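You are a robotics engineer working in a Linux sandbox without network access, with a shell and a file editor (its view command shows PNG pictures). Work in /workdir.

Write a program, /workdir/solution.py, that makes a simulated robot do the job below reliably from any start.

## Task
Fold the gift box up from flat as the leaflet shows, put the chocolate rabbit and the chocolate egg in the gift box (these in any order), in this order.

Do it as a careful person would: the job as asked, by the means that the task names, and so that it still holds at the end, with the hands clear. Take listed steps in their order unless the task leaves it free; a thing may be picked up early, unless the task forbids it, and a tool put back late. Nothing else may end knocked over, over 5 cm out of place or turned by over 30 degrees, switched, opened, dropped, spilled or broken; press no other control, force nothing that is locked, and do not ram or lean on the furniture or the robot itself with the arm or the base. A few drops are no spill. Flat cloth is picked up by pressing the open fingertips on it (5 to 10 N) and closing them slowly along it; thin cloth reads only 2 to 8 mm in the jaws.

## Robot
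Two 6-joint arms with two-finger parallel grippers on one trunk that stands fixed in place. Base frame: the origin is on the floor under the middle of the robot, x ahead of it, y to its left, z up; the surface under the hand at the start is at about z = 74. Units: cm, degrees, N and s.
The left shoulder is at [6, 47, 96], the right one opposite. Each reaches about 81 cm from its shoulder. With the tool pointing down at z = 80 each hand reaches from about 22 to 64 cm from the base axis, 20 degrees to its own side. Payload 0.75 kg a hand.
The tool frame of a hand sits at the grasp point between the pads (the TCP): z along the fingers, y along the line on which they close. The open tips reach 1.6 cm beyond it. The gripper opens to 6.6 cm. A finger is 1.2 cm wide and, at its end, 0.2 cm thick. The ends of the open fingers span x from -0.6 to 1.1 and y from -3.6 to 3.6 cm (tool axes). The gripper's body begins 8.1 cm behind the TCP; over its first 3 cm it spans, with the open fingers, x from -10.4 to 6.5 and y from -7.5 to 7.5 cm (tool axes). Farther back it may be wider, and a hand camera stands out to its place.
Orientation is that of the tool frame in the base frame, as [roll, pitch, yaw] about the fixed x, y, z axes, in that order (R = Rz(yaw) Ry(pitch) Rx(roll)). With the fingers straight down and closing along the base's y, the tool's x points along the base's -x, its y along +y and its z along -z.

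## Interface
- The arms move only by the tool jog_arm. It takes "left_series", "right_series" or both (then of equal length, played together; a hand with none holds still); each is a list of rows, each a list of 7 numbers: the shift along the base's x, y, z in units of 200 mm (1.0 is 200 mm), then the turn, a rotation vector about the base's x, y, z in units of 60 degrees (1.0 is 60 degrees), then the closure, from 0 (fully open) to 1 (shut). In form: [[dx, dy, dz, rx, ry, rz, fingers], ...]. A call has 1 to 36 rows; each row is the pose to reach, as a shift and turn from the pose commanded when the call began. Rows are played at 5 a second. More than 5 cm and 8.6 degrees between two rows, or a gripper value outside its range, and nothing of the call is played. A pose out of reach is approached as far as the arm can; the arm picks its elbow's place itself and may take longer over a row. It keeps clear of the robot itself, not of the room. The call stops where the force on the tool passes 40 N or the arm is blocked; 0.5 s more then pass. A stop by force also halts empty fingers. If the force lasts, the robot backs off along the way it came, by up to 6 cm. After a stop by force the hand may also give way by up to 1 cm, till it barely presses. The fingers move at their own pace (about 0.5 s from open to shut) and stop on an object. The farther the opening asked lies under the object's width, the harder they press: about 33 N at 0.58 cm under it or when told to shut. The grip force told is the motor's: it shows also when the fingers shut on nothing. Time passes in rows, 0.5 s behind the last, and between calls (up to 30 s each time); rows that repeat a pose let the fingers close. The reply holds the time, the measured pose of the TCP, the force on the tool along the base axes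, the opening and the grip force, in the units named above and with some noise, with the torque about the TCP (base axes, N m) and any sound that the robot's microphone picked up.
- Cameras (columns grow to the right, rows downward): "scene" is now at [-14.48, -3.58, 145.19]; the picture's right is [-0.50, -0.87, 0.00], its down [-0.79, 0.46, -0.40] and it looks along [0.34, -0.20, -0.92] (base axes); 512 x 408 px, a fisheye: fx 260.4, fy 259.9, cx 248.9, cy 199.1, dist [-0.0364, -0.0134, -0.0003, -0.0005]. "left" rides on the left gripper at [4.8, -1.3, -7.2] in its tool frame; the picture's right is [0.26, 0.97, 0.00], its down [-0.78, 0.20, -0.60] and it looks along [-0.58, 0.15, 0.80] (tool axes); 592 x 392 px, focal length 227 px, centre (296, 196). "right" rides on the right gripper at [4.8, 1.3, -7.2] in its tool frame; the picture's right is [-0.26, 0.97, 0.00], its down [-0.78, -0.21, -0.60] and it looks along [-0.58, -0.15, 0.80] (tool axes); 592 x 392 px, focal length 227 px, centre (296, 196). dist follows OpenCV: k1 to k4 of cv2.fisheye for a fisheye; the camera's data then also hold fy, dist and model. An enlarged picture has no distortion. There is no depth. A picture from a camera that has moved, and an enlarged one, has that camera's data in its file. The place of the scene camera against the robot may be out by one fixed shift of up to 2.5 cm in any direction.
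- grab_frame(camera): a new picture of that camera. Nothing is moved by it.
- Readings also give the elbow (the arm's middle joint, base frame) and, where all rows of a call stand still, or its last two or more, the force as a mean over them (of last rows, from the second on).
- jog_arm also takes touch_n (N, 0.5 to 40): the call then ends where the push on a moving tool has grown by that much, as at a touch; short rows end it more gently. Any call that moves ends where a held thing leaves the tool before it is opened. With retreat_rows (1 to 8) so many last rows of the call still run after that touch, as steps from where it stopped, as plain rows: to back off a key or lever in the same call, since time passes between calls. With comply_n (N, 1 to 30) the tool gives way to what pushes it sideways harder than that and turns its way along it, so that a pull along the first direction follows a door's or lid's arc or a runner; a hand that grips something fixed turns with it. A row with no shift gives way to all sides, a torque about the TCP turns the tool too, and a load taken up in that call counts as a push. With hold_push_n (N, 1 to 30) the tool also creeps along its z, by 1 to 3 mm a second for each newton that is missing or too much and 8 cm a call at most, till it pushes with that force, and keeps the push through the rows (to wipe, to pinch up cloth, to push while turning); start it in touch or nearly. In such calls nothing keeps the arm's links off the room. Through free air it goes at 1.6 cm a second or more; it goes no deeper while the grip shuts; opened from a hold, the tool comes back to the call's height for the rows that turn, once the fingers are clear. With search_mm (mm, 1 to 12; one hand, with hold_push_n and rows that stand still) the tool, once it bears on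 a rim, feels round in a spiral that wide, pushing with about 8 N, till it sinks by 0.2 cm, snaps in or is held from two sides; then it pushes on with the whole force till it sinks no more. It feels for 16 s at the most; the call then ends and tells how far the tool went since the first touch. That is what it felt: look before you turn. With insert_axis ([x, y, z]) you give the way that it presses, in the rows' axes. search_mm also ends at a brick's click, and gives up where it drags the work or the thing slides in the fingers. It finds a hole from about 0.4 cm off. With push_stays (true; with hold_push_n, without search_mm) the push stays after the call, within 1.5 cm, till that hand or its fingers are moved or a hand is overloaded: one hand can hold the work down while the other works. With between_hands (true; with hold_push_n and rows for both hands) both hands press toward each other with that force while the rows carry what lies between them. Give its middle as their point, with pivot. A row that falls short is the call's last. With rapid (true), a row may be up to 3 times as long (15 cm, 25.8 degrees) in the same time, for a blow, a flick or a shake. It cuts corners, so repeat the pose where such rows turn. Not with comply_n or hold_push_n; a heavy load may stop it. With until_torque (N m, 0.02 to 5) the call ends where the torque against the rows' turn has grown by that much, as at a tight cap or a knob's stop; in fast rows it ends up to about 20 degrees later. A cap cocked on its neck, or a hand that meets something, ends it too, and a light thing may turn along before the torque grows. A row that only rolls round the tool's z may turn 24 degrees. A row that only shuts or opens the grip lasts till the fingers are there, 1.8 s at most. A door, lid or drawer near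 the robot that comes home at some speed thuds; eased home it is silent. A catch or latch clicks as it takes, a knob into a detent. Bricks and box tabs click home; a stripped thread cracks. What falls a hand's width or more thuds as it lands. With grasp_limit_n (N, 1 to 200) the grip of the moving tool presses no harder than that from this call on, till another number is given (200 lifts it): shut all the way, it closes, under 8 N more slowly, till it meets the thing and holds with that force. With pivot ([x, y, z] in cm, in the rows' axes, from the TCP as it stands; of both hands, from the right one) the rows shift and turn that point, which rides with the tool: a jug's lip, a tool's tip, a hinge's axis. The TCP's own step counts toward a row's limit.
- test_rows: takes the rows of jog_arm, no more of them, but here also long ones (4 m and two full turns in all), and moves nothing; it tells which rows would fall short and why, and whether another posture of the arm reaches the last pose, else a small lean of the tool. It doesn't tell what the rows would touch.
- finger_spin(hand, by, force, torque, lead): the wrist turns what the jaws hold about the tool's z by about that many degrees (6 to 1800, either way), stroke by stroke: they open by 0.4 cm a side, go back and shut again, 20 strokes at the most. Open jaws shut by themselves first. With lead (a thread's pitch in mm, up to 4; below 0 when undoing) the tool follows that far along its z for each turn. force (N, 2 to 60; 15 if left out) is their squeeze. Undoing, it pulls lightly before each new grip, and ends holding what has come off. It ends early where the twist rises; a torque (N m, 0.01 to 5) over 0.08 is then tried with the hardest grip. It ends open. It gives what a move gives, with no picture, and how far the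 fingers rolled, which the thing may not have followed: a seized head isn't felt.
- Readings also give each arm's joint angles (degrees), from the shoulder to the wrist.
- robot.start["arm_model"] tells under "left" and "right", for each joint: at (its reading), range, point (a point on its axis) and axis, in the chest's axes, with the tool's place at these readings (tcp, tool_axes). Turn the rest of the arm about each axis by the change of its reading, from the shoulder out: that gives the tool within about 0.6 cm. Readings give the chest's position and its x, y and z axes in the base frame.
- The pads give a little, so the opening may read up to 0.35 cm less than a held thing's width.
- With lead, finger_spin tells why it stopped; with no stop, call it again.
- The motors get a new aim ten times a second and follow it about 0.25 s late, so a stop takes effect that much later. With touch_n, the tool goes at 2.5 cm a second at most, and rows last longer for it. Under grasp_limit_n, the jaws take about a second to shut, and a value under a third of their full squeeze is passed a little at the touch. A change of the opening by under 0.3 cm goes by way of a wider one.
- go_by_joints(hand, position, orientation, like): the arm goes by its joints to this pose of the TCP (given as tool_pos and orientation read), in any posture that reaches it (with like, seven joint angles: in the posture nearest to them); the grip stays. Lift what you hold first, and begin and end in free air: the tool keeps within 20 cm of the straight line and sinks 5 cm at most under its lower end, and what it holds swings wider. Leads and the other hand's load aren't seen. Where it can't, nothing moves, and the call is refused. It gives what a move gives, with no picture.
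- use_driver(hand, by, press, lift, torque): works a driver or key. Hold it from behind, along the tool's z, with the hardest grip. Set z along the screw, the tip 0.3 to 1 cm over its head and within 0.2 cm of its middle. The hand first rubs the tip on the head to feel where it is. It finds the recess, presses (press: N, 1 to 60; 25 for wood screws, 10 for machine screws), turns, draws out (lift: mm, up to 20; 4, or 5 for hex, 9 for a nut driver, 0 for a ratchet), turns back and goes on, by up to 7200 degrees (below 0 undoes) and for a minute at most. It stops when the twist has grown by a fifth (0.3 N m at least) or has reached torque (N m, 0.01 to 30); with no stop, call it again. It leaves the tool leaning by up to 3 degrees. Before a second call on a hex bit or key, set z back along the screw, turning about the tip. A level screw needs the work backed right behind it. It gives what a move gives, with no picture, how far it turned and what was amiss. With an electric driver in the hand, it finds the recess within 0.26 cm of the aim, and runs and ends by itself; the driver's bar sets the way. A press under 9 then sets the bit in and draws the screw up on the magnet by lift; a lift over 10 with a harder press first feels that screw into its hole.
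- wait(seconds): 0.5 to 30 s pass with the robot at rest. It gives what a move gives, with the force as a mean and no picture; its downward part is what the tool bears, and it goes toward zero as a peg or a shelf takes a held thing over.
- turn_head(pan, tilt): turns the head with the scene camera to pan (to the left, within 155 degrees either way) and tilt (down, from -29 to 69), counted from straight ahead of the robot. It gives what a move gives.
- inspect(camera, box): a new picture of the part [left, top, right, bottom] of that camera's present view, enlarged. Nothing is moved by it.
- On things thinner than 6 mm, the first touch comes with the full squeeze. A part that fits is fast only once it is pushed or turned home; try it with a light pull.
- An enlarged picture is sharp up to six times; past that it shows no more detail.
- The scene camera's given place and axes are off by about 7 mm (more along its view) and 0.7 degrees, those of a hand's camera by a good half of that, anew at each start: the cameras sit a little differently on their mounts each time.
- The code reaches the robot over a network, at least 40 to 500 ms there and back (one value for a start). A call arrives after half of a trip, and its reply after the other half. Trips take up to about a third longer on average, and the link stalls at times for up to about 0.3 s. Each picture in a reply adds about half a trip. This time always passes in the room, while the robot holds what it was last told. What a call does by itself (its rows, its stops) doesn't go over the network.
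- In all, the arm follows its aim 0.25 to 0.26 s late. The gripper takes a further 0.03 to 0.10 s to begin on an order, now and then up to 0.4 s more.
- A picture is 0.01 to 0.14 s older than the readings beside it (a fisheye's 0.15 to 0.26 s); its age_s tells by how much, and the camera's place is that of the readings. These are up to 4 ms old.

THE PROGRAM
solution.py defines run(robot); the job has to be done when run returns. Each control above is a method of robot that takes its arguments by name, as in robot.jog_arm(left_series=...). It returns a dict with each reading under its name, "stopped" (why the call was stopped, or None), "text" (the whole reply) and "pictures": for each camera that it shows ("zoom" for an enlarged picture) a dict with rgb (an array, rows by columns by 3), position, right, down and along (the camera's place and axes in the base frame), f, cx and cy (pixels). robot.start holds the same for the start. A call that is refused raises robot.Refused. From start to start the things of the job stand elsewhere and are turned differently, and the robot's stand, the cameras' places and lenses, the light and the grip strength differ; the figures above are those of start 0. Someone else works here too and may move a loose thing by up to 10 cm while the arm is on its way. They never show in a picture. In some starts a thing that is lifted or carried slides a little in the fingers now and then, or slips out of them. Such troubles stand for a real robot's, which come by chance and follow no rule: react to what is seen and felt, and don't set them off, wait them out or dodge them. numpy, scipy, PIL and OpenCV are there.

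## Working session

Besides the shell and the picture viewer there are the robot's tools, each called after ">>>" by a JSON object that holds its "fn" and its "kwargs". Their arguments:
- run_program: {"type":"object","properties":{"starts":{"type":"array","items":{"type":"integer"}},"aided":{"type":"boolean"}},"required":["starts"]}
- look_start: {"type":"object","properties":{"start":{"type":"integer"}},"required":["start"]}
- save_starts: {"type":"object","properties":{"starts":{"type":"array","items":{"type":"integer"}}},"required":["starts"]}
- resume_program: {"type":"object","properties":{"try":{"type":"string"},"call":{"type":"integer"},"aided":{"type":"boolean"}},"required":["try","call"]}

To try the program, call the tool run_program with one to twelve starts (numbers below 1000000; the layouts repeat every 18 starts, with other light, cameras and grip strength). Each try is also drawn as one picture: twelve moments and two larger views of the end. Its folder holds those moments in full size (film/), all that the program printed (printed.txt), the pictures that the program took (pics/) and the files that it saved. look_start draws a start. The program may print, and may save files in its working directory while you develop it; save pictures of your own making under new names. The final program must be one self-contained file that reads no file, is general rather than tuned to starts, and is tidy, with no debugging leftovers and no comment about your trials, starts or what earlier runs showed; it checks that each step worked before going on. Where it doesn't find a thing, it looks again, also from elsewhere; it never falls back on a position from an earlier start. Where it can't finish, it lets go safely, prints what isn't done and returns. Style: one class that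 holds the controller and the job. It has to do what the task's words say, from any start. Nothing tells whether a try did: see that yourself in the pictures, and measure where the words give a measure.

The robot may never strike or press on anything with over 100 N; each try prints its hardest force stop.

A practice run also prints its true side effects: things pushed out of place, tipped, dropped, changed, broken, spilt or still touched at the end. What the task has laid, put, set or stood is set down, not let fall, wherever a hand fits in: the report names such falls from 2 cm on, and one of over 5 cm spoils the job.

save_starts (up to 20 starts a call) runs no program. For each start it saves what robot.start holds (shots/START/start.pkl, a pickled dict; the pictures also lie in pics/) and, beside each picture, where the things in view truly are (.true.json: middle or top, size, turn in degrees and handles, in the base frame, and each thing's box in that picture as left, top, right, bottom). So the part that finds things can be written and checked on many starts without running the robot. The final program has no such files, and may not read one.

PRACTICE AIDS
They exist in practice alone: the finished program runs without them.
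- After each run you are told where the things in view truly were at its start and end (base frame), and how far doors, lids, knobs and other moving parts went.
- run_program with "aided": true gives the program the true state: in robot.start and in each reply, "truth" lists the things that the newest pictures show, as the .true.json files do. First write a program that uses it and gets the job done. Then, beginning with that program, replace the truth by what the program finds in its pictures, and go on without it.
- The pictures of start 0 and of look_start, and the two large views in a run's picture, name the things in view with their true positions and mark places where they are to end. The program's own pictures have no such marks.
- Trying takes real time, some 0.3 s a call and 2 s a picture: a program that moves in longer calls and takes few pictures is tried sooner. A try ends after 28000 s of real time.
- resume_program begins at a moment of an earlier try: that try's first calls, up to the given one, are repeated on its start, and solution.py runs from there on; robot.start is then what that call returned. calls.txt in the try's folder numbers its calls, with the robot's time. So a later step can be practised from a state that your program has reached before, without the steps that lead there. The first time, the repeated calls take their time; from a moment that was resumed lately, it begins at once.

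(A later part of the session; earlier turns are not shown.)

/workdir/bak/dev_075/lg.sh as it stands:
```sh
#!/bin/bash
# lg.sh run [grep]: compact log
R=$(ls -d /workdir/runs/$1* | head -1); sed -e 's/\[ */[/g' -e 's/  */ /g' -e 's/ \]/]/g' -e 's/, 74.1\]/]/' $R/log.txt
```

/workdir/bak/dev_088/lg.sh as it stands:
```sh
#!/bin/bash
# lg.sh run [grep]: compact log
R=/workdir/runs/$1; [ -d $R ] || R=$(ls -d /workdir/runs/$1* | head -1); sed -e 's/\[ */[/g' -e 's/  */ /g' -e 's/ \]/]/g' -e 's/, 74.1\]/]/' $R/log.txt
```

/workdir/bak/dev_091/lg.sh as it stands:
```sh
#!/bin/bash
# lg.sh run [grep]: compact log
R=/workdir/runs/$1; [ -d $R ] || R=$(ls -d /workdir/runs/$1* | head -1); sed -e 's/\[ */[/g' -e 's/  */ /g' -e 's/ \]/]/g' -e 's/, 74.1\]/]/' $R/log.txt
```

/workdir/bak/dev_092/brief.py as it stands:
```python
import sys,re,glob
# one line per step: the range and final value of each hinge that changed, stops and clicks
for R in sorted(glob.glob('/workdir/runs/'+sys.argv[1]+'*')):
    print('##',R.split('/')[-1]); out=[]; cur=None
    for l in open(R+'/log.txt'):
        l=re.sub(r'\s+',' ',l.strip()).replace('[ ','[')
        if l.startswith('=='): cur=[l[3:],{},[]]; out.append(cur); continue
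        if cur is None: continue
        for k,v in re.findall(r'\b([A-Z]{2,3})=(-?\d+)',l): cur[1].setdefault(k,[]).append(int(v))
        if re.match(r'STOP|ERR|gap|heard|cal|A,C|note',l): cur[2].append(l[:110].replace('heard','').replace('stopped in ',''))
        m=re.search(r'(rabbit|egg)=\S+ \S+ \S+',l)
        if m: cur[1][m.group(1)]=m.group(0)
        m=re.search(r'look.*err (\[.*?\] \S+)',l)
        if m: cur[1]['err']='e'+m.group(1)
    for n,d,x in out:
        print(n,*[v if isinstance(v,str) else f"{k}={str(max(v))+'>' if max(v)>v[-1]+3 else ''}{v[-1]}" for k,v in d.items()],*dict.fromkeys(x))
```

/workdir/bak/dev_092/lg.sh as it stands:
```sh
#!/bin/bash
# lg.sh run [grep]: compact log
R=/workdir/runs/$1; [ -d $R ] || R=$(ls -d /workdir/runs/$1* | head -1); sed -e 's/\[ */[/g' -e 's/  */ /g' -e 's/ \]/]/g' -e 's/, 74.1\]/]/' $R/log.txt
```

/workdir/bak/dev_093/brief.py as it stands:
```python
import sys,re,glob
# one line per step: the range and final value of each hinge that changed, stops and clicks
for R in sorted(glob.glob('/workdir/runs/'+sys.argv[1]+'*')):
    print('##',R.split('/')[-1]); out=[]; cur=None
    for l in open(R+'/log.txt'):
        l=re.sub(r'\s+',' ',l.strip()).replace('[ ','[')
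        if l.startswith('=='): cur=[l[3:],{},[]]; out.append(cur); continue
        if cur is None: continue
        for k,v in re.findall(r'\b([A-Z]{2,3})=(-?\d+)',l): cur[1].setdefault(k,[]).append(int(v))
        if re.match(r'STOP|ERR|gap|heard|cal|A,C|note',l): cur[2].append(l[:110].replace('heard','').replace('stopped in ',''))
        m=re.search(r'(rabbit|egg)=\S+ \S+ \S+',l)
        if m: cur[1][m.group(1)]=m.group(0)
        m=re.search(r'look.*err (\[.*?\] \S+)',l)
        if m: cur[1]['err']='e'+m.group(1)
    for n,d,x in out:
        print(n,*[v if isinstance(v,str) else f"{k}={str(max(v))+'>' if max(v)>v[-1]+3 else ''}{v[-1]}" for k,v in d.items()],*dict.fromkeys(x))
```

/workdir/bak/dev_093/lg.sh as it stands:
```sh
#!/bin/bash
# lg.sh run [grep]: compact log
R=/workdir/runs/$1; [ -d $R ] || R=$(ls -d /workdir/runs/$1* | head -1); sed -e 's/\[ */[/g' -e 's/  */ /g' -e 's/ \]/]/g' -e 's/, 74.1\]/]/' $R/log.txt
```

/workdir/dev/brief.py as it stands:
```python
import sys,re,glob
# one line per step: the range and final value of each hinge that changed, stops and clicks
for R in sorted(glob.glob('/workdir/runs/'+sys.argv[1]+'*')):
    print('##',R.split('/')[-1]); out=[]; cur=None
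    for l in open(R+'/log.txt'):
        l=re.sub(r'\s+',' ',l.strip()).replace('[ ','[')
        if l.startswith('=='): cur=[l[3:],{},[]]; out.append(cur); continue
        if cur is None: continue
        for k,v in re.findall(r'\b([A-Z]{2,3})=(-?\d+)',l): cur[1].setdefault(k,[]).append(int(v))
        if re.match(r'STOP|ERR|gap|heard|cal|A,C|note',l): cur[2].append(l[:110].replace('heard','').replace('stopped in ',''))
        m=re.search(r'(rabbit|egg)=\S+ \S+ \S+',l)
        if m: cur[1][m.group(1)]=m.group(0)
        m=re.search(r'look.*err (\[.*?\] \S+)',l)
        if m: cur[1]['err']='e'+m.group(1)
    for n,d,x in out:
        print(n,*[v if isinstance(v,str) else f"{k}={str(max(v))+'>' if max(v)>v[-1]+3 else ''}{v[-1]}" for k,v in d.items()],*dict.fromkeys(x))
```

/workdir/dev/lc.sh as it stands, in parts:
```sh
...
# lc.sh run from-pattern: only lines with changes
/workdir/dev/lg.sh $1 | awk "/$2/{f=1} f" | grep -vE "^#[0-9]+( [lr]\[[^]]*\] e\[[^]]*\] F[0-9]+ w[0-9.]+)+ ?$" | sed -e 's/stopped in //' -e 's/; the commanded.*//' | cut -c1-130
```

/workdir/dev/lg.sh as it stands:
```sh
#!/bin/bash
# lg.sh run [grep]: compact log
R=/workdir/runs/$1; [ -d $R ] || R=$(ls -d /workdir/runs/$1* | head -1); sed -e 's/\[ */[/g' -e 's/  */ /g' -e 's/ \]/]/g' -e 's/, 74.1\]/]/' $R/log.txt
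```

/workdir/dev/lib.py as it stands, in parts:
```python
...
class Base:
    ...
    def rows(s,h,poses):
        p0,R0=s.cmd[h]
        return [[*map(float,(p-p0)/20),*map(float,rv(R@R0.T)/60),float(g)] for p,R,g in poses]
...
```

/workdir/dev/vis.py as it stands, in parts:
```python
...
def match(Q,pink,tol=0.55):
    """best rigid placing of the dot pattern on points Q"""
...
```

>>> {"fn": "run_program", "kwargs": {"starts": [98,101,104,107,94,91], "aided": true}}

```text
start 98: the program ran to its end; ended at 1201 s after 619 calls; force stops 1, the hardest at 40 N; side effects: none; picture: runs/093_start98/film.png
truly, at the start (base frame, cm): gift box middle [36.4, -4.1, 74.1], turned 53.0 degrees; chocolate rabbit middle [59.9, 17.3, 77.9], turned -30.0 degrees; gift box inside top [36.1, -3.9, 74.3], turned 53.0 degrees; chocolate egg middle [49.3, -38.0, 75.5], turned -99.0 degrees; gift box left front ear middle [36.1, -18.5, 74.1], turned to 0.0 degrees (shut 90.0, open 0.0); boxwood ball middle [39.5, 83.0, 78.6], turned -90.0 degrees; boxwood ball middle [44.7, 83.0, 78.6], turned -90.0 degrees; gift box left outer wall middle [29.3, -13.5, 74.1], turned to 0.0 degrees (shut 90.0, open 0.0); gift box left wall top middle [27.7, -15.7, 74.1], turned to 0.0 degrees (shut 90.0, open 0.0); wooden egg middle [30.3, 80.0, 76.4], turned -90.0 degrees; gift box left inner wall middle [26.1, -17.8, 74.1], turned to 0.0 degrees (shut 90.0, open 0.0); gift box front wall middle [43.2, -9.3, 74.1], turned to 0.0 degrees (shut 90.0, open 0.0); boxwood ball middle [49.9, 83.0, 78.6], turned -90.0 degrees; wooden carrot middle [39.5, 89.0, 78.5], turned -90.0 degrees; gift box left back ear middle [22.6, -8.4, 74.1], turned to 0.0 degrees (shut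 90.0, open 0.0); wooden egg middle [30.3, 87.0, 76.4], turned -90.0 degrees
truly, at the end (base frame, cm): gift box middle [35.6, 1.8, 74.1], turned 89.0 degrees; chocolate rabbit middle [36.4, 6.8, 78.2], turned 0.0 degrees; gift box inside top [35.2, 1.8, 74.3], turned 89.0 degrees; chocolate egg middle [35.8, -1.9, 75.8], turned -92.0 degrees; gift box right wall top middle [35.8, 10.8, 79.0], turned to 83.3 degrees (shut 90.0, open 0.0); gift box right outer wall middle [35.8, 11.2, 76.6], turned to 89.4 degrees (shut 90.0, open 0.0); gift box right back ear middle [32.2, 10.9, 76.6], turned to 89.5 degrees (shut 90.0, open 0.0); gift box right inner wall middle [35.8, 10.5, 76.7], turned to 95.8 degrees (shut 90.0, open 0.0); gift box left wall top middle [35.5, -7.2, 79.0], turned to 82.4 degrees (shut 90.0, open 0.0); gift box left outer wall middle [35.5, -7.5, 76.6], turned to 89.4 degrees (shut 90.0, open 0.0); gift box left back ear middle [31.9, -7.1, 76.6], turned to 89.5 degrees (shut 90.0, open 0.0); gift box left inner wall middle [35.5, -6.8, 76.7], turned to 96.6 degrees (shut 90.0, open 0.0)
truly, parts that move: gift box left front ear turns from 90 (shut) to 0 (open) degrees: 0 at the start, -35.3 to 165.9 on the way, 89.5 at the end; gift box left outer wall turns from 90 (shut) to 0 (open) degrees: 0 at the start, -0.1 to 90.5 on the way, 89.4 at the end; gift box left wall top turns from 90 (shut) to 0 (open) degrees: 0 at the start, 0 to 151.3 on the way, 82.4 at the end; gift box left inner wall turns from 90 (shut) to 0 (open) degrees: 0 at the start, -0.2 to 109.2 on the way, 96.6 at the end; gift box front wall turns from 90 (shut) to 0 (open) degrees: 0 at the start, 0 to 148.3 on the way, 86.4 at the end; gift box left back ear turns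 from 90 (shut) to 0 (open) degrees: 0 at the start, -30.3 to 160.3 on the way, 89.5 at the end; gift box right back ear turns from 90 (shut) to 0 (open) degrees: 0 at the start, -30.3 to 161.8 on the way, 89.5 at the end; gift box right inner wall turns from 90 (shut) to 0 (open) degrees: 0 at the start, 0 to 109.9 on the way, 95.8 at the end
trying again: stopped in row 2 (right hand): the force on the tool passed its limit at 40 N (the readings are from after the stop); the commanded pose is now the measured one
Done: the box is folded and latched, and both chocolates are in it.

start 101: the program ran to its end; ended at 1253 s after 548 calls; force stops 0; side effects: none; picture: runs/093_start101/film.png
truly, at the start (base frame, cm): gift box middle [36.3, -4.0, 74.1], turned 93.0 degrees; chocolate rabbit middle [30.2, 28.7, 77.9], turned -92.0 degrees; gift box inside top [35.9, -4.0, 74.3], turned 93.0 degrees; chocolate egg middle [33.7, -31.8, 75.5], turned -149.0 degrees; gift box right inner wall middle [35.5, 13.1, 74.1], turned to 0.0 degrees (shut 90.0, open 0.0); gift box right wall top middle [35.6, 10.4, 74.1], turned to 0.0 degrees (shut 90.0, open 0.0); gift box left outer wall middle [36.8, -15.8, 74.1], turned to 0.0 degrees (shut 90.0, open 0.0); gift box left wall top middle [37.0, -18.5, 74.1], turned to 0.0 degrees (shut 90.0, open 0.0); gift box right outer wall middle [35.7, 7.7, 74.1], turned to 0.0 degrees (shut 90.0, open 0.0); gift box left inner wall middle [37.1, -21.2, 74.1], turned to 0.0 degrees (shut 90.0, open 0.0); gift box left front ear middle [45.2, -15.3, 74.1], turned to 0.0 degrees (shut 90.0, open 0.0); gift box right front ear middle [44.1, 8.0, 74.1], turned to 0.0 degrees (shut 90.0, open 0.0); gift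 box left back ear middle [28.4, -16.1, 74.1], turned to 0.0 degrees (shut 90.0, open 0.0); gift box right back ear middle [27.3, 7.3, 74.1], turned to 0.0 degrees (shut 90.0, open 0.0); gift box front wall middle [44.8, -3.6, 74.1], turned to 0.0 degrees (shut 90.0, open 0.0); gift box back wall middle [27.7, -4.4, 74.1], turned to 0.0 degrees (shut 90.0, open 0.0)
truly, at the end (base frame, cm): gift box middle [36.3, 1.1, 74.1], turned 88.0 degrees; chocolate rabbit middle [36.5, 6.1, 78.2], turned 0.0 degrees; gift box inside top [35.9, 1.1, 74.3], turned 88.0 degrees; chocolate egg middle [35.9, -2.3, 75.8], turned -91.0 degrees; gift box right wall top middle [36.6, 10.1, 79.0], turned to 82.9 degrees (shut 90.0, open 0.0); gift box right outer wall middle [36.6, 10.4, 76.6], turned to 89.4 degrees (shut 90.0, open 0.0); gift box right back ear middle [33.0, 10.2, 76.6], turned to 89.5 degrees (shut 90.0, open 0.0); gift box left wall top middle [35.9, -8.0, 79.0], turned to 81.6 degrees (shut 90.0, open 0.0); gift box right inner wall middle [36.6, 9.7, 76.7], turned to 96.2 degrees (shut 90.0, open 0.0); gift box left outer wall middle [35.9, -8.3, 76.6], turned to 89.4 degrees (shut 90.0, open 0.0); gift box left back ear middle [32.3, -7.8, 76.6], turned to 89.5 degrees (shut 90.0, open 0.0); gift box left inner wall middle [36.0, -7.6, 76.7], turned to 97.5 degrees (shut 90.0, open 0.0)
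truly, parts that move: gift box right inner wall turns from 90 (shut) to 0 (open) degrees: 0 at the start, -2.1 to 108.7 on the way, 96.2 at the end; gift box right wall top turns from 90 (shut) to 0 (open) degrees: 0 at the start, 0 to 150.2 on the way, 82.9 at the end; gift box left outer wall turns from 90 (shut) to 0 (open) degrees: 0 at the start, -0.2 to 90.6 on the way, 89.4 at the end; gift box left wall top turns from 90 (shut) to 0 (open) degrees: 0 at the start, 0 to 151.6 on the way, 81.6 at the end; gift box right outer wall turns from 90 (shut) to 0 (open) degrees: 0 at the start, -0.1 to 90.6 on the way, 89.4 at the end; gift box left inner wall turns from 90 (shut) to 0 (open) degrees: 0 at the start, -2.3 to 108.3 on the way, 97.5 at the end; gift box left front ear turns from 90 (shut) to 0 (open) degrees: 0 at the start, -32.7 to 163.1 on the way, 89.5 at the end; gift box right front ear turns from 90 (shut) to 0 (open) degrees: 0 at the start, -32.7 to 167.1 on the way, 89.5 at the end
Done: the box is folded and latched, and both chocolates are in it.

start 104: the program ran to its end; ended at 1663 s after 871 calls; force stops 2, the hardest at 42 N; side effects: none; picture: runs/093_start104/film.png
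truly, at the start (base frame, cm): gift box middle [43.8, -4.4, 74.1], turned 83.0 degrees; chocolate rabbit middle [27.4, 16.7, 77.9], turned 79.0 degrees; gift box inside top [43.4, -4.4, 74.3], turned 83.0 degrees; chocolate egg middle [37.5, -36.8, 75.5], turned -167.0 degrees; gift box left inner wall middle [41.6, -21.5, 74.1], turned to 0.0 degrees (shut 90.0, open 0.0); gift box left back ear middle [34.0, -14.9, 74.1], turned to 0.0 degrees (shut 90.0, open 0.0); gift box left wall top middle [42.0, -18.8, 74.1], turned to 0.0 degrees (shut 90.0, open 0.0); gift box left outer wall middle [42.3, -16.1, 74.1], turned to 0.0 degrees (shut 90.0, open 0.0); gift box right back ear middle [37.0, 8.2, 74.1], turned to 0.0 degrees (shut 90.0, open 0.0); gift box left front ear middle [50.7, -17.1, 74.1], turned to 0.0 degrees (shut 90.0, open 0.0); gift box back wall middle [35.3, -3.3, 74.1], turned to 0.0 degrees (shut 90.0, open 0.0); gift box right outer wall middle [45.3, 7.2, 74.1], turned to 0.0 degrees (shut 90.0, open 0.0); gift box right wall top middle [45.7, 9.9, 74.1], turned to 0.0 degrees (shut 90.0, open 0.0); gift box right inner wall middle [46.0, 12.6, 74.1], turned to 0.0 degrees (shut 90.0, open 0.0); gift box front wall middle [52.3, -5.5, 74.1], turned to 0.0 degrees (shut 90.0, open 0.0); gift box right front ear middle [53.7, 6.1, 74.1], turned to 0.0 degrees (shut 90.0, open 0.0)
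truly, at the end (base frame, cm): gift box middle [34.3, 34.1, 79.0], turned 92.0 degrees; chocolate rabbit middle [37.1, 41.5, 77.9], turned 76.0 degrees; gift box inside top [33.9, 34.1, 79.2], turned 92.0 degrees; chocolate egg middle [37.5, -36.8, 75.5], turned -167.0 degrees; gift box right inner wall middle [34.0, 41.8, 87.9], turned to 91.0 degrees (shut 90.0, open 0.0); gift box right wall top middle [33.9, 44.1, 87.5], turned to 11.7 degrees (shut 90.0, open 0.0); gift box right outer wall middle [33.9, 43.4, 84.9], turned to 52.2 degrees (shut 90.0, open 0.0); gift box right back ear middle [30.4, 41.5, 84.7], turned to 87.3 degrees (shut 90.0, open 0.0); gift box right front ear middle [37.5, 41.8, 84.6], turned to 87.7 degrees (shut 90.0, open 0.0); gift box back wall middle [28.1, 33.0, 81.3], turned to 86.7 degrees (shut 90.0, open 0.0); gift box front wall middle [40.6, 33.5, 81.3], turned to 88.4 degrees (shut 90.0, open 0.0); gift box left back ear middle [31.1, 24.7, 77.9], turned to 89.3 degrees (shut 90.0, open 0.0); gift box left front ear middle [38.2, 25.0, 77.8], turned to 88.5 degrees (shut 90.0, open 0.0); gift box left outer wall middle [34.7, 23.2, 74.8], turned to 5.4 degrees (shut 90.0, open 0.0); gift box left wall top middle [34.8, 20.6, 74.3], turned to 37.1 degrees (shut 90.0, open 0.0); gift box left inner wall middle [34.9, 18.1, 75.3], turned to 2.5 degrees (shut 90.0, open 0.0)
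truly, parts that move: gift box left inner wall turns from 90 (shut) to 0 (open) degrees: 0 at the start, 0 to 15.9 on the way, 2.5 at the end; gift box left back ear turns from 90 (shut) to 0 (open) degrees: 0 at the start, -27.5 to 163.8 on the way, 89.3 at the end; gift box left wall top turns from 90 (shut) to 0 (open) degrees: 0 at the start, 0 to 72 on the way, 37.1 at the end; gift box left outer wall turns from 90 (shut) to 0 (open) degrees: 0 at the start, -0.1 to 18.4 on the way, 5.4 at the end; gift box right back ear turns from 90 (shut) to 0 (open) degrees: 0 at the start, -27.5 to 161.8 on the way, 87.3 at the end; gift box left front ear turns from 90 (shut) to 0 (open) degrees: 0 at the start, -39 to 163.2 on the way, 88.5 at the end; gift box back wall turns from 90 (shut) to 0 (open) degrees: 0 at the start, 0 to 145.9 on the way, 86.7 at the end; gift box right outer wall turns from 90 (shut) to 0 (open) degrees: 0 at the start, -0.1 to 90.7 on the way, 52.2 at the end
Could not fold and latch the left end: the box is nowhere to be seen.
trying again: stopped in row 1 (left hand): the force on the tool passed its limit at 40 N (the readings are from after the stop); the commanded pose is now the measured one
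Could not fold and latch the left end: the box is nowhere to be seen.
trying again: stopped in row 1 (left hand): the force on the tool passed its limit at 42 N (the readings are from after the stop); the commanded pose is now the measured one
Could not fold and latch the left end: the box is nowhere to be seen.
Not done: fold and latch the left end; fold and latch the right end; put the egg into the box; put the rabbit into the box.

start 107: the program ran to its end; ended at 1034 s after 547 calls; force stops 0; side effects: none; picture: runs/093_start107/film.png
truly, at the start (base frame, cm): gift box middle [36.3, 0.4, 74.1], turned -71.0 degrees; chocolate rabbit middle [39.2, 32.3, 77.9], turned 11.0 degrees; gift box inside top [36.7, 0.5, 74.3], turned -71.0 degrees; chocolate egg middle [33.7, -41.1, 75.5], turned 172.0 degrees; gift box left wall top middle [31.5, 14.1, 74.1], turned to 0.0 degrees (shut 90.0, open 0.0); gift box left outer wall middle [32.4, 11.5, 74.1], turned to 0.0 degrees (shut 90.0, open 0.0); gift box left inner wall middle [30.6, 16.6, 74.1], turned to 0.0 degrees (shut 90.0, open 0.0); gift box left back ear middle [40.4, 14.2, 74.1], turned to 0.0 degrees (shut 90.0, open 0.0); gift box left front ear middle [24.5, 8.6, 74.1], turned to 0.0 degrees (shut 90.0, open 0.0); gift box back wall middle [44.4, 3.2, 74.1], turned to 0.0 degrees (shut 90.0, open 0.0); gift box front wall middle [28.2, -2.4, 74.1], turned to 0.0 degrees (shut 90.0, open 0.0); gift box right front ear middle [32.2, -13.4, 74.1], turned to 0.0 degrees (shut 90.0, open 0.0); gift box right outer wall middle [40.2, -10.7, 74.1], turned to 0.0 degrees (shut 90.0, open 0.0); gift box right wall top middle [41.1, -13.3, 74.1], turned to 0.0 degrees (shut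 90.0, open 0.0); gift box right inner wall middle [42.0, -15.8, 74.1], turned to 0.0 degrees (shut 90.0, open 0.0); gift box right back ear middle [48.1, -7.9, 74.1], turned to 0.0 degrees (shut 90.0, open 0.0)
truly, at the end (base frame, cm): gift box middle [36.0, 1.2, 74.1], turned -91.0 degrees; chocolate rabbit middle [36.0, 5.1, 78.2], turned 0.0 degrees; gift box inside top [36.4, 1.2, 74.3], turned -91.0 degrees; chocolate egg middle [36.0, -2.6, 75.8], turned 89.0 degrees; gift box left wall top middle [36.1, 10.2, 79.0], turned to 83.5 degrees (shut 90.0, open 0.0); gift box left outer wall middle [36.1, 10.5, 76.6], turned to 89.4 degrees (shut 90.0, open 0.0); gift box left front ear middle [32.5, 10.2, 76.6], turned to 89.5 degrees (shut 90.0, open 0.0); gift box right wall top middle [35.9, -7.8, 79.0], turned to 83.3 degrees (shut 90.0, open 0.0); gift box left inner wall middle [36.1, 9.8, 76.7], turned to 95.6 degrees (shut 90.0, open 0.0); gift box right outer wall middle [35.9, -8.2, 76.6], turned to 89.4 degrees (shut 90.0, open 0.0); gift box right front ear middle [32.3, -7.8, 76.6], turned to 89.5 degrees (shut 90.0, open 0.0); leaflet middle [60.9, -16.0, 87.3], turned -88.0 degrees; gift box right inner wall middle [35.9, -7.5, 76.7], turned to 95.8 degrees (shut 90.0, open 0.0); gift box right back ear middle [39.5, -7.9, 76.6], turned to 89.5 degrees (shut 90.0, open 0.0)
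truly, parts that move: gift box left wall top turns from 90 (shut) to 0 (open) degrees: 0 at the start, 0 to 152.2 on the way, 83.5 at the end; gift box left outer wall turns from 90 (shut) to 0 (open) degrees: 0 at the start, -0.1 to 90.9 on the way, 89.4 at the end; gift box left inner wall turns from 90 (shut) to 0 (open) degrees: 0 at the start, -0.5 to 109.1 on the way, 95.6 at the end; gift box left back ear turns from 90 (shut) to 0 (open) degrees: 0 at the start, -49.3 to 164.3 on the way, 89.5 at the end; gift box left front ear turns from 90 (shut) to 0 (open) degrees: 0 at the start, -30.4 to 163.7 on the way, 89.5 at the end; gift box back wall turns from 90 (shut) to 0 (open) degrees: 0 at the start, 0 to 152 on the way, 86.6 at the end; gift box front wall turns from 90 (shut) to 0 (open) degrees: 0 at the start, 0 to 147.2 on the way, 86.8 at the end; gift box right front ear turns from 90 (shut) to 0 (open) degrees: 0 at the start, -30.4 to 160.8 on the way, 89.5 at the end
Done: the box is folded and latched, and both chocolates are in it.

start 94: the program ran to its end; ended at 1137 s after 611 calls; force stops 0; side effects: none; picture: runs/093_start94/film.png
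truly, at the start (base frame, cm): gift box middle [32.4, -12.6, 74.1], turned -84.0 degrees; chocolate rabbit middle [29.6, 19.2, 77.9], turned 104.0 degrees; gift box inside top [32.8, -12.6, 74.3], turned -84.0 degrees; chocolate egg middle [32.8, -35.3, 75.5], turned -23.0 degrees; gift box left wall top middle [30.8, 1.8, 74.1], turned to 0.0 degrees (shut 90.0, open 0.0); gift box left inner wall middle [30.5, 4.4, 74.1], turned to 0.0 degrees (shut 90.0, open 0.0); gift box left back ear middle [39.5, -0.1, 74.1], turned to 0.0 degrees (shut 90.0, open 0.0); gift box left outer wall middle [31.1, -0.9, 74.1], turned to 0.0 degrees (shut 90.0, open 0.0); leaflet middle [57.3, -1.2, 87.3], turned -92.0 degrees; gift box right inner wall middle [34.3, -29.7, 74.1], turned to 0.0 degrees (shut 90.0, open 0.0); gift box left front ear middle [22.7, -1.9, 74.1], turned to 0.0 degrees (shut 90.0, open 0.0); gift box right wall top middle [34.0, -27.0, 74.1], turned to 0.0 degrees (shut 90.0, open 0.0); gift box back wall middle [40.9, -11.7, 74.1], turned to -0.0 degrees (shut 90.0, open 0.0); gift box right back ear middle [42.1, -23.3, 74.1], turned to 0.0 degrees (shut 90.0, open 0.0); gift box right outer wall middle [33.7, -24.3, 74.1], turned to 0.0 degrees (shut 90.0, open 0.0); gift box front wall middle [23.9, -13.6, 74.1], turned to 0.0 degrees (shut 90.0, open 0.0)
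truly, at the end (base frame, cm): gift box middle [35.9, 0.8, 74.1], turned -91.0 degrees; chocolate rabbit middle [36.3, 5.4, 78.2], turned 174.0 degrees; gift box inside top [36.3, 0.8, 74.3], turned -91.0 degrees; chocolate egg middle [36.3, -4.0, 75.8], turned -88.0 degrees; gift box left wall top middle [36.0, 9.9, 79.0], turned to 84.8 degrees (shut 90.0, open 0.0); gift box left outer wall middle [36.0, 10.2, 76.6], turned to 89.4 degrees (shut 90.0, open 0.0); gift box left front ear middle [32.4, 9.9, 76.6], turned to 89.5 degrees (shut 90.0, open 0.0); gift box right wall top middle [35.8, -8.2, 79.0], turned to 84.2 degrees (shut 90.0, open 0.0); gift box left inner wall middle [36.0, 9.5, 76.7], turned to 94.3 degrees (shut 90.0, open 0.0); gift box right outer wall middle [35.8, -8.5, 76.6], turned to 89.4 degrees (shut 90.0, open 0.0); gift box right front ear middle [32.3, -8.1, 76.6], turned to 89.5 degrees (shut 90.0, open 0.0); gift box right inner wall middle [35.8, -7.8, 76.7], turned to 94.9 degrees (shut 90.0, open 0.0)
truly, parts that move: gift box left wall top turns from 90 (shut) to 0 (open) degrees: 0 at the start, 0 to 147 on the way, 84.8 at the end; gift box left inner wall turns from 90 (shut) to 0 (open) degrees: 0 at the start, 0 to 108.3 on the way, 94.3 at the end; gift box left back ear turns from 90 (shut) to 0 (open) degrees: 0 at the start, -34.2 to 166.4 on the way, 89.5 at the end; gift box left outer wall turns from 90 (shut) to 0 (open) degrees: 0 at the start, -0.1 to 90.5 on the way, 89.4 at the end; gift box right inner wall turns from 90 (shut) to 0 (open) degrees: 0 at the start, -0.7 to 109.3 on the way, 94.9 at the end; gift box left front ear turns from 90 (shut) to 0 (open) degrees: 0 at the start, -36.8 to 162.7 on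 the way, 89.5 at the end; gift box right wall top turns from 90 (shut) to 0 (open) degrees: 0 at the start, 0 to 152.5 on the way, 84.2 at the end; gift box back wall turns from 90 (shut) to 0 (open) degrees: -0 at the start, -0 to 148.1 on the way, 86.6 at the end
trying again: the fingers have missed the egg
Done: the box is folded and latched, and both chocolates are in it.

start 91: the program ran to its end; ended at 1095 s after 558 calls; force stops 0; side effects: none; picture: runs/093_start91/film.png
truly, at the start (base frame, cm): gift box middle [39.6, 1.8, 74.1], turned 60.0 degrees; chocolate rabbit middle [37.4, 25.4, 77.9], turned 37.0 degrees; gift box inside top [39.2, 2.0, 74.3], turned 60.0 degrees; chocolate egg middle [33.3, -31.7, 75.5], turned 71.0 degrees; gift box right back ear middle [38.2, 16.1, 74.1], turned to 0.0 degrees (shut 90.0, open 0.0); gift box right wall top middle [46.9, 14.3, 74.1], turned to 0.0 degrees (shut 90.0, open 0.0); gift box right outer wall middle [45.5, 12.0, 74.1], turned to 0.0 degrees (shut 90.0, open 0.0); gift box right inner wall middle [48.2, 16.7, 74.1], turned to 0.0 degrees (shut 90.0, open 0.0); gift box back wall middle [32.2, 6.1, 74.1], turned to 0.0 degrees (shut 90.0, open 0.0); gift box left front ear middle [41.0, -12.5, 74.1], turned to 0.0 degrees (shut 90.0, open 0.0); gift box left inner wall middle [31.0, -13.0, 74.1], turned to 0.0 degrees (shut 90.0, open 0.0); gift box left wall top middle [32.3, -10.7, 74.1], turned to 0.0 degrees (shut 90.0, open 0.0); gift box left outer wall middle [33.7, -8.4, 74.1], turned to 0.0 degrees (shut 90.0, open 0.0); gift box right front ear middle [52.7, 7.7, 74.1], turned to 0.0 degrees (shut 90.0, open 0.0); gift box left back ear middle [26.4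, -4.1, 74.1], turned to 0.0 degrees (shut 90.0, open 0.0); gift box front wall middle [47.0, -2.5, 74.1], turned to 0.0 degrees (shut 90.0, open 0.0)
truly, at the end (base frame, cm): gift box middle [36.6, 0.4, 74.1], turned 87.0 degrees; chocolate rabbit middle [37.1, 4.3, 78.2], turned -12.0 degrees; gift box inside top [36.2, 0.4, 74.3], turned 87.0 degrees; chocolate egg middle [36.3, -2.9, 75.8], turned 89.0 degrees; gift box right wall top middle [37.0, 9.4, 79.0], turned to 81.0 degrees (shut 90.0, open 0.0); gift box left wall top middle [36.2, -8.6, 79.0], turned to 85.4 degrees (shut 90.0, open 0.0); gift box right back ear middle [33.5, 9.6, 76.6], turned to 89.5 degrees (shut 90.0, open 0.0); gift box right outer wall middle [37.0, 9.7, 76.6], turned to 89.4 degrees (shut 90.0, open 0.0); gift box left outer wall middle [36.2, -9.0, 76.6], turned to 89.4 degrees (shut 90.0, open 0.0); gift box right inner wall middle [37.0, 9.0, 76.7], turned to 98.1 degrees (shut 90.0, open 0.0); gift box left inner wall middle [36.2, -8.2, 76.6], turned to 93.7 degrees (shut 90.0, open 0.0)
truly, parts that move: gift box right back ear turns from 90 (shut) to 0 (open) degrees: 0 at the start, -32.4 to 162.5 on the way, 89.5 at the end; gift box right wall top turns from 90 (shut) to 0 (open) degrees: 0 at the start, 0 to 156.6 on the way, 81 at the end; gift box right outer wall turns from 90 (shut) to 0 (open) degrees: 0 at the start, -0.2 to 90.7 on the way, 89.4 at the end; gift box right inner wall turns from 90 (shut) to 0 (open) degrees: 0 at the start, -2 to 108.1 on the way, 98.1 at the end; gift box back wall turns from 90 (shut) to 0 (open) degrees: 0 at the start, 0 to 147.6 on the way, 87.3 at the end; gift box left front ear turns from 90 (shut) to 0 (open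) degrees: 0 at the start, -51.4 to 167.1 on the way, 89.5 at the end; gift box left inner wall turns from 90 (shut) to 0 (open) degrees: 0 at the start, -1.3 to 108.6 on the way, 93.7 at the end; gift box left wall top turns from 90 (shut) to 0 (open) degrees: 0 at the start, 0 to 157.8 on the way, 85.4 at the end
Done: the box is folded and latched, and both chocolates are in it.
```

```bash
cd /workdir; cp -r dev bak/dev_093
dev/lg.sh 093_start104 | awk '/== lift_end/{f=1} f' | sed -e 's/stopped in //' -e 's/; the commanded.*//' -e 's/[LR][BF]E=[0-9]*//g' | cut -c1-125 | head -95
```

```text
== lift_end[1] #413
#414 l[0.1 14.3 5.] e[0.1 0.1 0.] F7 w4.0
#415 l[0.1 14.2 2.2] e[0.1 0. 0.] F6 w4.0
#416 l[0.1 14.5 2.1] e[0.1 0.3 -0.1] F10 w0.2 RIW=95 RWT=0
#417 l[0.1 12.3 5.5] e[0.1 0. 0.3] F24 w0.2 FW=85  RIW=68 ROW=42 RWT=3
#418 l[0.3 13.6 4.2] e[0.3 0.2 0.] F19 w0.2 RIW=78 ROW=24
#419 l[0.3 13.5 4.2] e[0.3 0.1 0.1] F20 w5.4 ROW=18
== roll_end[1] #419
#420 l[0.1 13.3 3.9] e[0.1 0.1 -0.1] F6 w6.6
#421 l[0.1 12.9 2.5] e[0.1 -0. -0.1] F13 w6.6
#422 l[0.3 9.7 3.7] e[0.3 -0.1 0.1] F11 w6.6 ROW=30
#423 l[-0. 7.7 5.8] e[-0. -0. -0.2] F13 w6.6  ROW=68
#424 l[-0. 6.6 6.2] e[-0. -0.1 0.] F14 w6.6  ROW=85
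#425 l[-0.2 7.5 5.] e[-0.2 -0.4 0.1] F17 w3.3   RIW=92 ROW=91
#426 l[-0.1 7.5 4.6] e[-0.1 -0.3 0.] F20 w3.3  RIW=100
#427 l[-0.2 7.5 4.] e[-0.2 -0.2 -0.1] F23 w3.4  RIW=112 RWT=6
#428 l[-0.2 7.7 2.8] e[-0.2 -0. -0.2] F7 w3.3  RIW=127
#429 l[-0.2 7.6 1.9] e[-0.2 -0. -0.1] F8 w3.3  RIW=133 ROW=89
 STOP row 7 (left hand): the held thing left the tool
#431 l[-0.1 8.1 1.2] e[-0.1 -0. -0.4] F4 w2.5 RIW=135 RWT=20
#432 l[-0.2 8.3 1.2] e[-0.2 -0.2 -0.3] F25 w1.9 RIW=131 RWT=32
== latch[1] #432
#433 l[-0.4 8.8 1.2] e[-0.4 -0.1 -0.3] F15 w0.9 RIW=124 ROW=91 RWT=55
#434 l[-0.3 8.8 1.1] e[-0.3 -0.1 -0.] F17 w0.9 RIW=120 RWT=60
#435 l[-0.4 8.8 0.7] e[-0.4 -0.1 -0.1] F14 w0.9
#436 l[-0.4 8.8 0.5] e[-0.4 -0.1 -0.1] F10 w0.9
#437 l[-0.3 9.1 0.2] e[-0.3 0.1 -0.4] F9 w2.7 RWT=50
#438 l[-0.3 8.5 1.2] e[-0.3 -0. -0.3] F6 w2.6 RWT=42
#439 l[-0.2 8.8 1.3] e[-0.2 -0.2 -0.3] F26 w0.8 RIW=122 RWT=58
#440 l[-0.2 8.8 1.2] e[-0.2 -0.2 0.1] F16 w0.9 RIW=119 RWT=60
#441 l[-0.2 8.8 0.9] e[-0.2 -0.2 0.1] F13 w0.9
#442 l[-0.2 8.8 0.8] e[-0.2 -0.1 0.2] F13 w0.9
#443 l[-0.1 9.1 0.3] e[-0.1 0.2 -0.3] F10 w2.6 RIW=123 RWT=50
#444 l[-0. 8.5 1.6] e[-0. 0. 0.1] F8 w2.7 RIW=119 RWT=42
#445 l[-0. 8.8 1.6] e[-0. -0.2 0.] F24 w0.8 RIW=122 RWT=58
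#446 l[0. 8.8 1.5] e[0. -0.2 0.4] F17 w0.8 RIW=119 RWT=60
#447 l[-0. 8.8 1.] e[-0. -0.2 0.2] F12 w0.9
#448 l[-0. 8.8 0.8] e[-0. -0.2 0.2] F8 w0.9
#449 l[0.1 9.1 0.5] e[0.1 0.2 -0.1] F5 w2.6 RIW=122 RWT=50
#450 l[0.1 8.5 1.6] e[0.1 -0. 0.1] F4 w2.6 RIW=119 RWT=42
#451 l[0.1 8.7 1.5] e[0.1 -0.2 -0.] F25 w0.8 RIW=122 RWT=57
#452 l[0.1 8.8 1.5] e[0.1 -0.2 0.4] F19 w0.9 RIW=119 RWT=60
#453 l[0. 8.8 1.] e[0. -0.2 0.2] F13 w0.9
#454 l[0. 8.8 0.8] e[0. -0.2 0.2] F10 w0.9
#455 l[0. 9.1 0.4] e[0. 0.2 -0.2] F5 w2.6 RIW=122 RWT=50
#456 l[0. 8.6 1.5] e[0. 0.1 -0.] F7 w2.6 RIW=120 RWT=43
#457 l[0. 8.8 1.5] e[0. -0.2 -0.1] F24 w0.8 RIW=122 RWT=58
#458 l[0. 8.8 1.4] e[0. -0.2 0.3] F16 w0.9 RIW=119 RWT=60
#459 l[-0. 8.8 1.] e[-0. -0.2 0.2] F12 w0.9
#460 l[-0. 8.8 0.8] e[-0. -0.2 0.2] F10 w0.9
#461 l[-0. 9.2 0.4] e[-0. 0.2 -0.2] F6 w2.6 RIW=123 RWT=50
#462 l[0. 8.4 1.5] e[0. -0.1 -0.] F5 w2.7 RIW=118 ROW=89 RWT=42
#463 l[-0. 8.7 1.5] e[-0. -0.2 -0.1] F24 w0.8 RIW=122 RWT=58
#464 l[0. 8.7 1.4] e[0. -0.2 0.3] F17 w0.9 RIW=119 RWT=60
#465 l[0. 8.7 1.] e[0. -0.2 0.2] F12 w0.9
#466 l[-0. 8.7 0.8] e[-0. -0.2 0.2] F11 w0.9
#467 l[0. 9.1 0.3] e[0. 0.2 -0.3] F5 w2.6 RIW=123 RWT=50
#468 l[-0.1 8.5 1.6] e[-0.1 0. 0.1] F10 w2.6 RIW=118 RWT=43
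#469 l[-0. 8.7 1.6] e[-0. -0.2 0.1] F25 w0.8 FW=87 RIW=122 RWT=57
#470 l[0. 8.7 1.5] e[0. -0.2 0.4] F18 w0.9 RIW=119 RWT=60
#471 l[0.1 8.7 0.9] e[0.1 -0.2 0.1] F12 w0.9
#472 l[0. 8.7 0.8] e[0. -0.2 0.2] F10 w0.9
#473 l[0. 9.2 0.4] e[0. 0.2 -0.2] F7 w2.6 RIW=123 RWT=50
#474 l[0.1 8.4 1.6] e[0.1 -0.1 0.1] F8 w2.6 RIW=119 RWT=43
#475 l[0.1 8.7 1.6] e[0.1 -0.2 0.] F22 w0.8 RIW=122 RWT=57
#476 l[0.1 8.7 1.4] e[0.1 -0.2 0.3] F18 w0.9 RIW=119 RWT=60
#477 l[0.1 8.7 0.9] e[0.1 -0.2 0.1] F12 w0.9
#478 l[0.1 8.7 0.7] e[0.1 -0.2 0.1] F10 w0.9
#479 l[0.1 9.1 0.3] e[0.1 0.1 -0.3] F6 w2.6 RIW=123 RWT=50
#480 l[-0. 8.5 1.5] e[-0. -0. -0.] F10 w2.6 RIW=119 RWT=43
#481 l[0.4 9. 8.7] e[0.4 0. 0.2] F9 w2.6   RIW=90 ROW=52 RWT=31
#482 l[0.4 9. 8.8] e[0.4 0. 0.3] F9 w2.6 r[0.2 3.6 0.5] e[0.2 0.2 0.] F4 w0.0
#483 r[0. 3.4 9.1] e[0. 0. 0.1] F10 w0.0
#484 l[-0.1 24. 14.2] e[0.2 0. 0.2] F15 w2.6 r[-1.6 18. 14.1] e[0.1 0.1 0.1] F15 w0.0
#485 look [35.4 0.7] -2.9 scale 1.002 err [0.1 -0.] 0.1 
 folds w86 w88 e55 e0 f90 f45 e120 e120 e90 e90
#486 egg r0 [37.2 -36.4] y101 m0.07 true [37.5, -36.8] -167.0
#486 rabbit r0 [37.1 41.] y85 m0.11 true [37.0, 41.2] 78.0
#487 l[0.3 15. 11.1] e[0.3 -0. 0.1] F14 w6.6 r[0.1 11.1 10.9] e[0.1 0.1 -0.1] F16 w0.0
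#488 glance [0. 0.] err [0.1 -0.] 
#489 r[0.2 3.5 1.3] e[0.2 0.2 -0.2] F7 w0.0
#490 r[-0. 3.3 0.6] e[-0. -0. 0.1] F17 w0.0
#491 r[-0.1 3.2 0.5] e[-0.1 -0.1 0.1] F12 w0.0
#492 r[-0.1 3.3 0.5] e[-0.1 -0. -0.] F23 w0.0
#493 r[-0.1 3.3 0.5] e[-0.1 -0. -0.] F15 w0.0
#494 glance [0. 0.] err [0.1 0.] 
== roll_end[1] #494
#495 l[0.3 11.5 4.1] e[0.3 -0.1 0.1] F13 w6.6
#496 l[0. 7.5 6.1] e[0. -0.2 0.1] F12 w6.6 ROW=74
#497 l[0. 6.5 6.3] e[0. -0.3 0.2] F17 w6.6 box=[35.3, 0.6]87,0   ROW=90
#498 l[-0. 7.5 5.] e[-0. -0.3 0.1] F18 w3.4  
#499 l[-0.2 7.5 4.6] e[-0.2 -0.2 -0.] F20 w3.4
#500 l[-0.2 7.6 3.9] e[-0.2 -0.1 -0.2] F23 w3.4
#501 l[-0.1 7.7 2.8] e[-0.1 0. -0.2] F7 w3.4 RIW=100 RWT=36
#502 l[-0.1 7.8 1.8] e[-0.1 0.1 -0.2] F7 w3.4 RIW=108 ROW=88
```

```bash
cd /workdir; python3 dev/brief.py 093_start104 | cut -c1-200 | sed -n '8,34p'; dev/lg.sh 093_start104 | awk '/== bend_flap\[1\]/{f=1} /== fold_ears\[-1, 30/{f=0} f' | sed -e 's/stopped in //' -e 's/; the commanded.*//' | cut -c1-150 | head -30
```

```text
crease[1] #65 BW=34>9 FW=5>1 LOW=2 ROW=2 e[0.2 0. ] -0.3
drag[0] #88 LOW=0 ROW=0 e[0.1 0. ] 0.3
crease[-1] #102 BW=21>13 FW=31>9 ROW=2 e[0.1 0. ] 0.2
raise_wall[-1] #126 BW=142>87 LBE=-12 RBE=-12 e[0.1 -0. ] 0.2
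drag[0] #151 ROW=0 e[0.1 -0. ] 0.4
raise_wall[1] #162 FW=143>88 LFE=-18 RFE=-18 e[0.1 0.1] 0.6
drag[1, 0] #186 e[0.1 0.1] 0.4
fold_ears[1, 30] #197 RFE=59>30 FW=86 RBE=71>37 BW=94>87 e[0.1 0. ] 0.4
bend_flap[1] #222 BW=87 RIW=69>41 ROW=1 RWT=15>4 e[0.1 0. ] 0.2
fold_ears[-1, 30] #247 LFE=68>35 LBE=70>36 BW=86 e[0. -0.] 0.2
bend_flap[-1] #272 BW=88 LOW=1 LIW=16>4 LWT=66>40 e[0.1 0. ] -0.3
fold_ears[1, 90] #297 RFE=166>73 FW=84>73 BW=86>73 RBE=161>90 e[0.1 0. ] -0.5
fold_ears[-1, 90] #328 FW=78 LFE=162>71 LBE=164>91 BW=78>74 e[0. 0.] 0.4
right_walls[-1] #360 BW=86 FW=89 LBE=114>91 LFE=110>90 e[0.1 -0. ] 0.3
curl_flap[1] #382 RIW=150>90 RWT=13>4 ROW=6>0 RFE=78 e[0.1 -0. ] 0.4
lift_end[1] #413 RIW=95>78 RWT=3 FW=85 RFE=81 ROW=42>18
roll_end[1] #419 ROW=89 RFE=90 RBE=94>90 RIW=135>131 RWT=32 STOP row 7 (left hand): the held thing left the tool; the commanded pose is now the measured one
latch[1] #432 RIW=124>90 ROW=91>52 RWT=60>31 FW=87 RBE=88 RFE=88 e[0.1 -0. ] 0.1
roll_end[1] #494 ROW=90 RBE=89 RFE=89 RIW=125 RWT=40
latch[1] #504 RIW=123>90 RWT=60>31 BW=87 FW=88 ROW=52 e[0.1 0.1] 0.3
roll_end[1] #566 ROW=90 RFE=89 RIW=124 RWT=42
latch[1] #576 RIW=123>90 RWT=60>32 ROW=52 e[0.1 -0. ] -0.3
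roll_end[1] #638 ROW=90 RBE=90 RFE=89 RIW=125 RWT=42
latch[1] #648 RIW=123>90 RWT=60>32 RBE=88 ROW=52 e[0.1 -0. ] 0.3
roll_end[1] #710 ROW=91>81 RBE=89 RFE=89 RIW=122 RWT=36>5
latch[1] #720 RIW=123>118 LOW=18>5 ROW=74>69 RFE=88 RWT=1
back_off[] #757 LBE=89 LFE=88 LWT=38 RIW=91 ROW=52 RWT=12 rabbit=[37.1, 41.5, 77.9]76,0 : thud
== bend_flap[1] #222
#223 l[0.1 14.8 11.] e[0.1 -0.2 0.] F12 w6.6 r[-0.2 11. 11.] e[-0.2 -0. -0.] F15 w0.0
#224 glance [-0. -0.] err [0. 0.] 
#225 l[-1. 20.7 1.3] e[-0. 0.1 -0.2] F7 w6.6
#226 l[-1.3 20.6 0.2] e[-0.3 0.1 -0.2] F13 w6.6
#227 l[-1.2 20.6 0.] e[-0.2 0.1 -0.] F16 w6.6
#228 l[-1.2 20.6 0.] e[-0.2 0.1 -0.] F15 w6.5
#229 r[6.3 -2.1 6.] e[-0.1 -0.1 0.] F8 w4.0
#230 glance none err [0. 0.] 
#231 r[6.4 -2. 2.7] e[-0. -0. 0.1] F7 w4.0
#232 r[6.3 -2.1 2.6] e[-0.1 -0.1 0.] F12 w0.2 box=[35.8, 0.9, 74.2]88,0 BW=89
#233 r[6.3 -2. 4.9] e[-0.1 -0. 0.1] F8 w0.2 box=[35.6, 0.8, 75.3]88,10 BW=79
#234 l[-0.9 18.6 0.3] e[0.1 -0.1 0.] F14 w6.6
#235 r[6.5 -1.6 2.7] e[0.1 0.4 0.1] F25 w0.2 box=[35.5, 0.4, 74.2]87,0 BW=90
#236 l[-0.9 18.5 0.9] e[0.1 -0.1 0.] F13 w6.6 RIW=3 ROW=2 RWT=3
#237 l[-0.8 18.3 1.7] e[0.2 0.2 -0.1] F15 w6.6 RIW=8 RWT=8
#238 l[-0.7 17.6 2.7] e[0.3 0.1 0.] F11 w6.6 RIW=23 ROW=0 RWT=15
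#239 l[-0.8 16.3 3.6] e[0.2 -0.4 0.2] F9 w6.6 RIW=39 ROW=3
#240 l[-0.9 14.3 3.4] e[0.1 -0.2 0.1] F18 w6.6 RIW=69
#242 l[-0.9 20.9 4.] e[0.1 -0.1 0.] F17 w6.6 r[6.4 -1.8 2.7] e[0. 0.2 0.1] F16 w0.2 RIW=41 ROW=1 RWT=4
#243 r[6.6 -1.9 2.7] e[0.2 0.1 0.1] F3 w3.0 BW=87
#244 l[-0.6 21. 9.2] e[0.4 -0. 0.2] F11 w6.6 r[6.3 -2. 9.2] e[-0.1 -0. 0.2] F9 w3.0
#245 l[-0.3 23.9 14.2] e[0.1 -0.1 0.2] F14 w6.6 r[-0.8 17.8 14.2] e[-0.1 -0.1 0.2] F9 w3.0
#246 look [35.7 0.6] -2.8 scale 1.001 err [0.1 0.] 0.2 
 folds w88 w88 e0 e0 f45 f0 e30 e30 e-15 e-15
#247 egg r0 [37.3 -36.3] y105 m0.07 true [37.5, -36.8] -167.0
#247 rabbit r0 [36.9 40.9] y84 m0.11 true [37.0, 41.2] 78.0
```

```bash
cd /workdir; cat > /tmp/bf.py <<'E'
import glob,re,sys
for R in sorted(sum((glob.glob('/workdir/runs/'+a+'*') for a in sys.argv[1:]),[])):
    L=open(R+'/log.txt').read().split('\n')
    for i,l in enumerate(L):
        if l.startswith('== bend_flap'):
            k='l' if '[1]' in l else 'r'; blk=[]
            for m in L[i+1:]:
                if m.startswith('=='): break
                if re.match(r'#\d+ [lr]\[',m): blk.append(re.sub(r'\s+',' ',m).replace('[ ','['))
            st={'IW':0,'WT':0,'OW':0}; rows=[]
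            for m in blk:
                for n,v in re.findall(r'[LR](IW|WT|OW)=(-?\d+)',m): st[n]=int(v)
                e=re.search(k+r'\[[^]]*\] e\[([^]]*)\]',m); b=re.search(r'box=\[[^]]*\]-?\d+,(\d+)',m)
                rows.append((dict(st),[float(x) for x in e.group(1).split()] if e else None,b.group(1) if b else ''))
            j=next((j for j,r in enumerate(rows) if r[2] and int(r[2])>3),8)
            print(R[-7:].replace('art',''),k,'t'+rows[j][2],' '.join(f"{r[0]['WT']}/{r[0]['IW']}"+(f"({r[1][1]:+.1f})" if r[1] and n<6 else '') for n,r in enumerate(rows[j+1:j+9])))
E
python3 /tmp/bf.py 093 092_start7
```

```text
st72 l t10 0/0(+0.3) 3/3 8/8(-0.1) 14/13(+0.0) 27/15(-0.2) 39/15(-0.2) 70/12 42/3
st72 r t10 0/0(+0.2) 4/3 10/9(-0.3) 18/14(-0.3) 29/14(-0.3) 41/14(-0.3) 71/10 43/1
st73 l t9 0/0(+0.0) 0/0 6/6(-0.1) 12/12(+0.1) 24/16(-0.0) 38/16(-0.2) 62/13 38/4
st73 r t13 0/0(+0.4) 4/4 11/10(-0.4) 19/14(-0.4) 30/14(-0.4) 42/14(-0.4) 73/12 45/1
st75 l t10 0/0(+0.1) 0/0 5/4(-0.0) 12/12(+0.2) 26/15(-0.2) 39/15(-0.3) 65/13 39/3
st75 r t11 0/0(+0.4) 5/4 10/9(-0.3) 19/14(-0.4) 31/14(-0.5) 42/14(-0.4) 72/12 43/1
st76 l t11 0/0(-0.0) 0/0 5/4(-0.2) 10/10(+0.0) 20/16(-0.1) 32/16(-0.2) 57/16 34/6
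st76 r t11 0/0(+0.1) 3/3 11/10(-0.5) 18/14(-0.5) 32/14(-0.8) 42/14(-0.6) 72/11 44/1
st77 l t10 0/0(-0.0) 0/0 5/5(-0.1) 14/13(-0.2) 28/13(-0.3) 40/13(-0.3) 66/11 40/1
st77 r t11 0/0(-0.0) 0/0 4/4(-0.1) 9/9(+0.2) 23/15(-0.2) 36/15(-0.3) 58/11 34/1
st79 l t9 0/0(+0.3) 2/2 7/7(-0.1) 14/13(-0.1) 26/13(-0.4) 38/13(-0.3) 61/11 37/1
st79 r t12 0/0(+0.1) 0/0 0/0(-0.9) 0/0(-0.7) 0/0(-0.5) 0/0(-0.5) 0/0 0/0
st79 r t12 0/0(+0.6) 5/4 10/10(-0.3) 17/14(-0.2) 29/14(-0.3) 39/14(-0.2) 71/12 43/1
t101 l t11 0/0(+0.1) 2/0 7/6(-0.1) 15/14(-0.2) 28/14(-0.4) 40/14(-0.4) 68/11 41/1
t101 r t10 0/0(+0.2) 2/0 6/5(-0.0) 14/14(-0.1) 28/14(-0.3) 41/14(-0.4) 67/12 41/1
t104 l t10 0/0(-0.1) 0/0 3/3(-0.1) 8/8(+0.2) 15/23(+0.1) 15/39(-0.4) 15/69 4/41
t104 r t10 0/0(+0.2) 0/0 5/5(-0.1) 14/13(+0.0) 25/16(-0.3) 37/16(-0.3) 66/14 40/4
t107 l t11 0/0(+0.2) 5/4 9/9(-0.2) 16/14(-0.2) 29/14(-0.3) 40/14(-0.3) 73/11 44/1
t107 r t10 0/0(+0.4) 3/3 7/7(-0.1) 14/14(-0.0) 28/14(-0.3) 39/14(-0.2) 70/14 42/3
st91 l t10 0/0(+0.3) 4/4 11/10(-0.3) 18/14(-0.3) 30/14(-0.3) 42/14(-0.3) 72/11 43/1
st91 r t11 0/0(+0.2) 3/3 8/7(-0.2) 14/13(-0.1) 26/13(-0.3) 39/13(-0.4) 69/13 43/1
st94 l t11 0/0(-0.0) 0/0 0/0(-0.8) 0/0(-0.8) 0/0(-0.6) 0/0(-0.5) 0/0 0/0
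st94 l t11 0/0(-0.0) 0/0 4/4(-0.2) 10/10(+0.0) 21/19(-0.3) 34/19(-0.4) 58/19 35/7
st94 r t11 0/0(+0.2) 4/3 10/9(-0.4) 16/14(-0.4) 30/14(-0.5) 43/14(-0.5) 73/11 43/1
st98 l t11 0/0(+0.4) 4/3 11/10(-0.3) 17/14(-0.3) 29/14(-0.3) 40/14(-0.3) 69/12 42/1
st98 r t10 0/0(+0.2) 3/3 8/8(-0.2) 14/13(-0.1) 27/13(-0.3) 36/13(-0.2) 68/11 41/1
```

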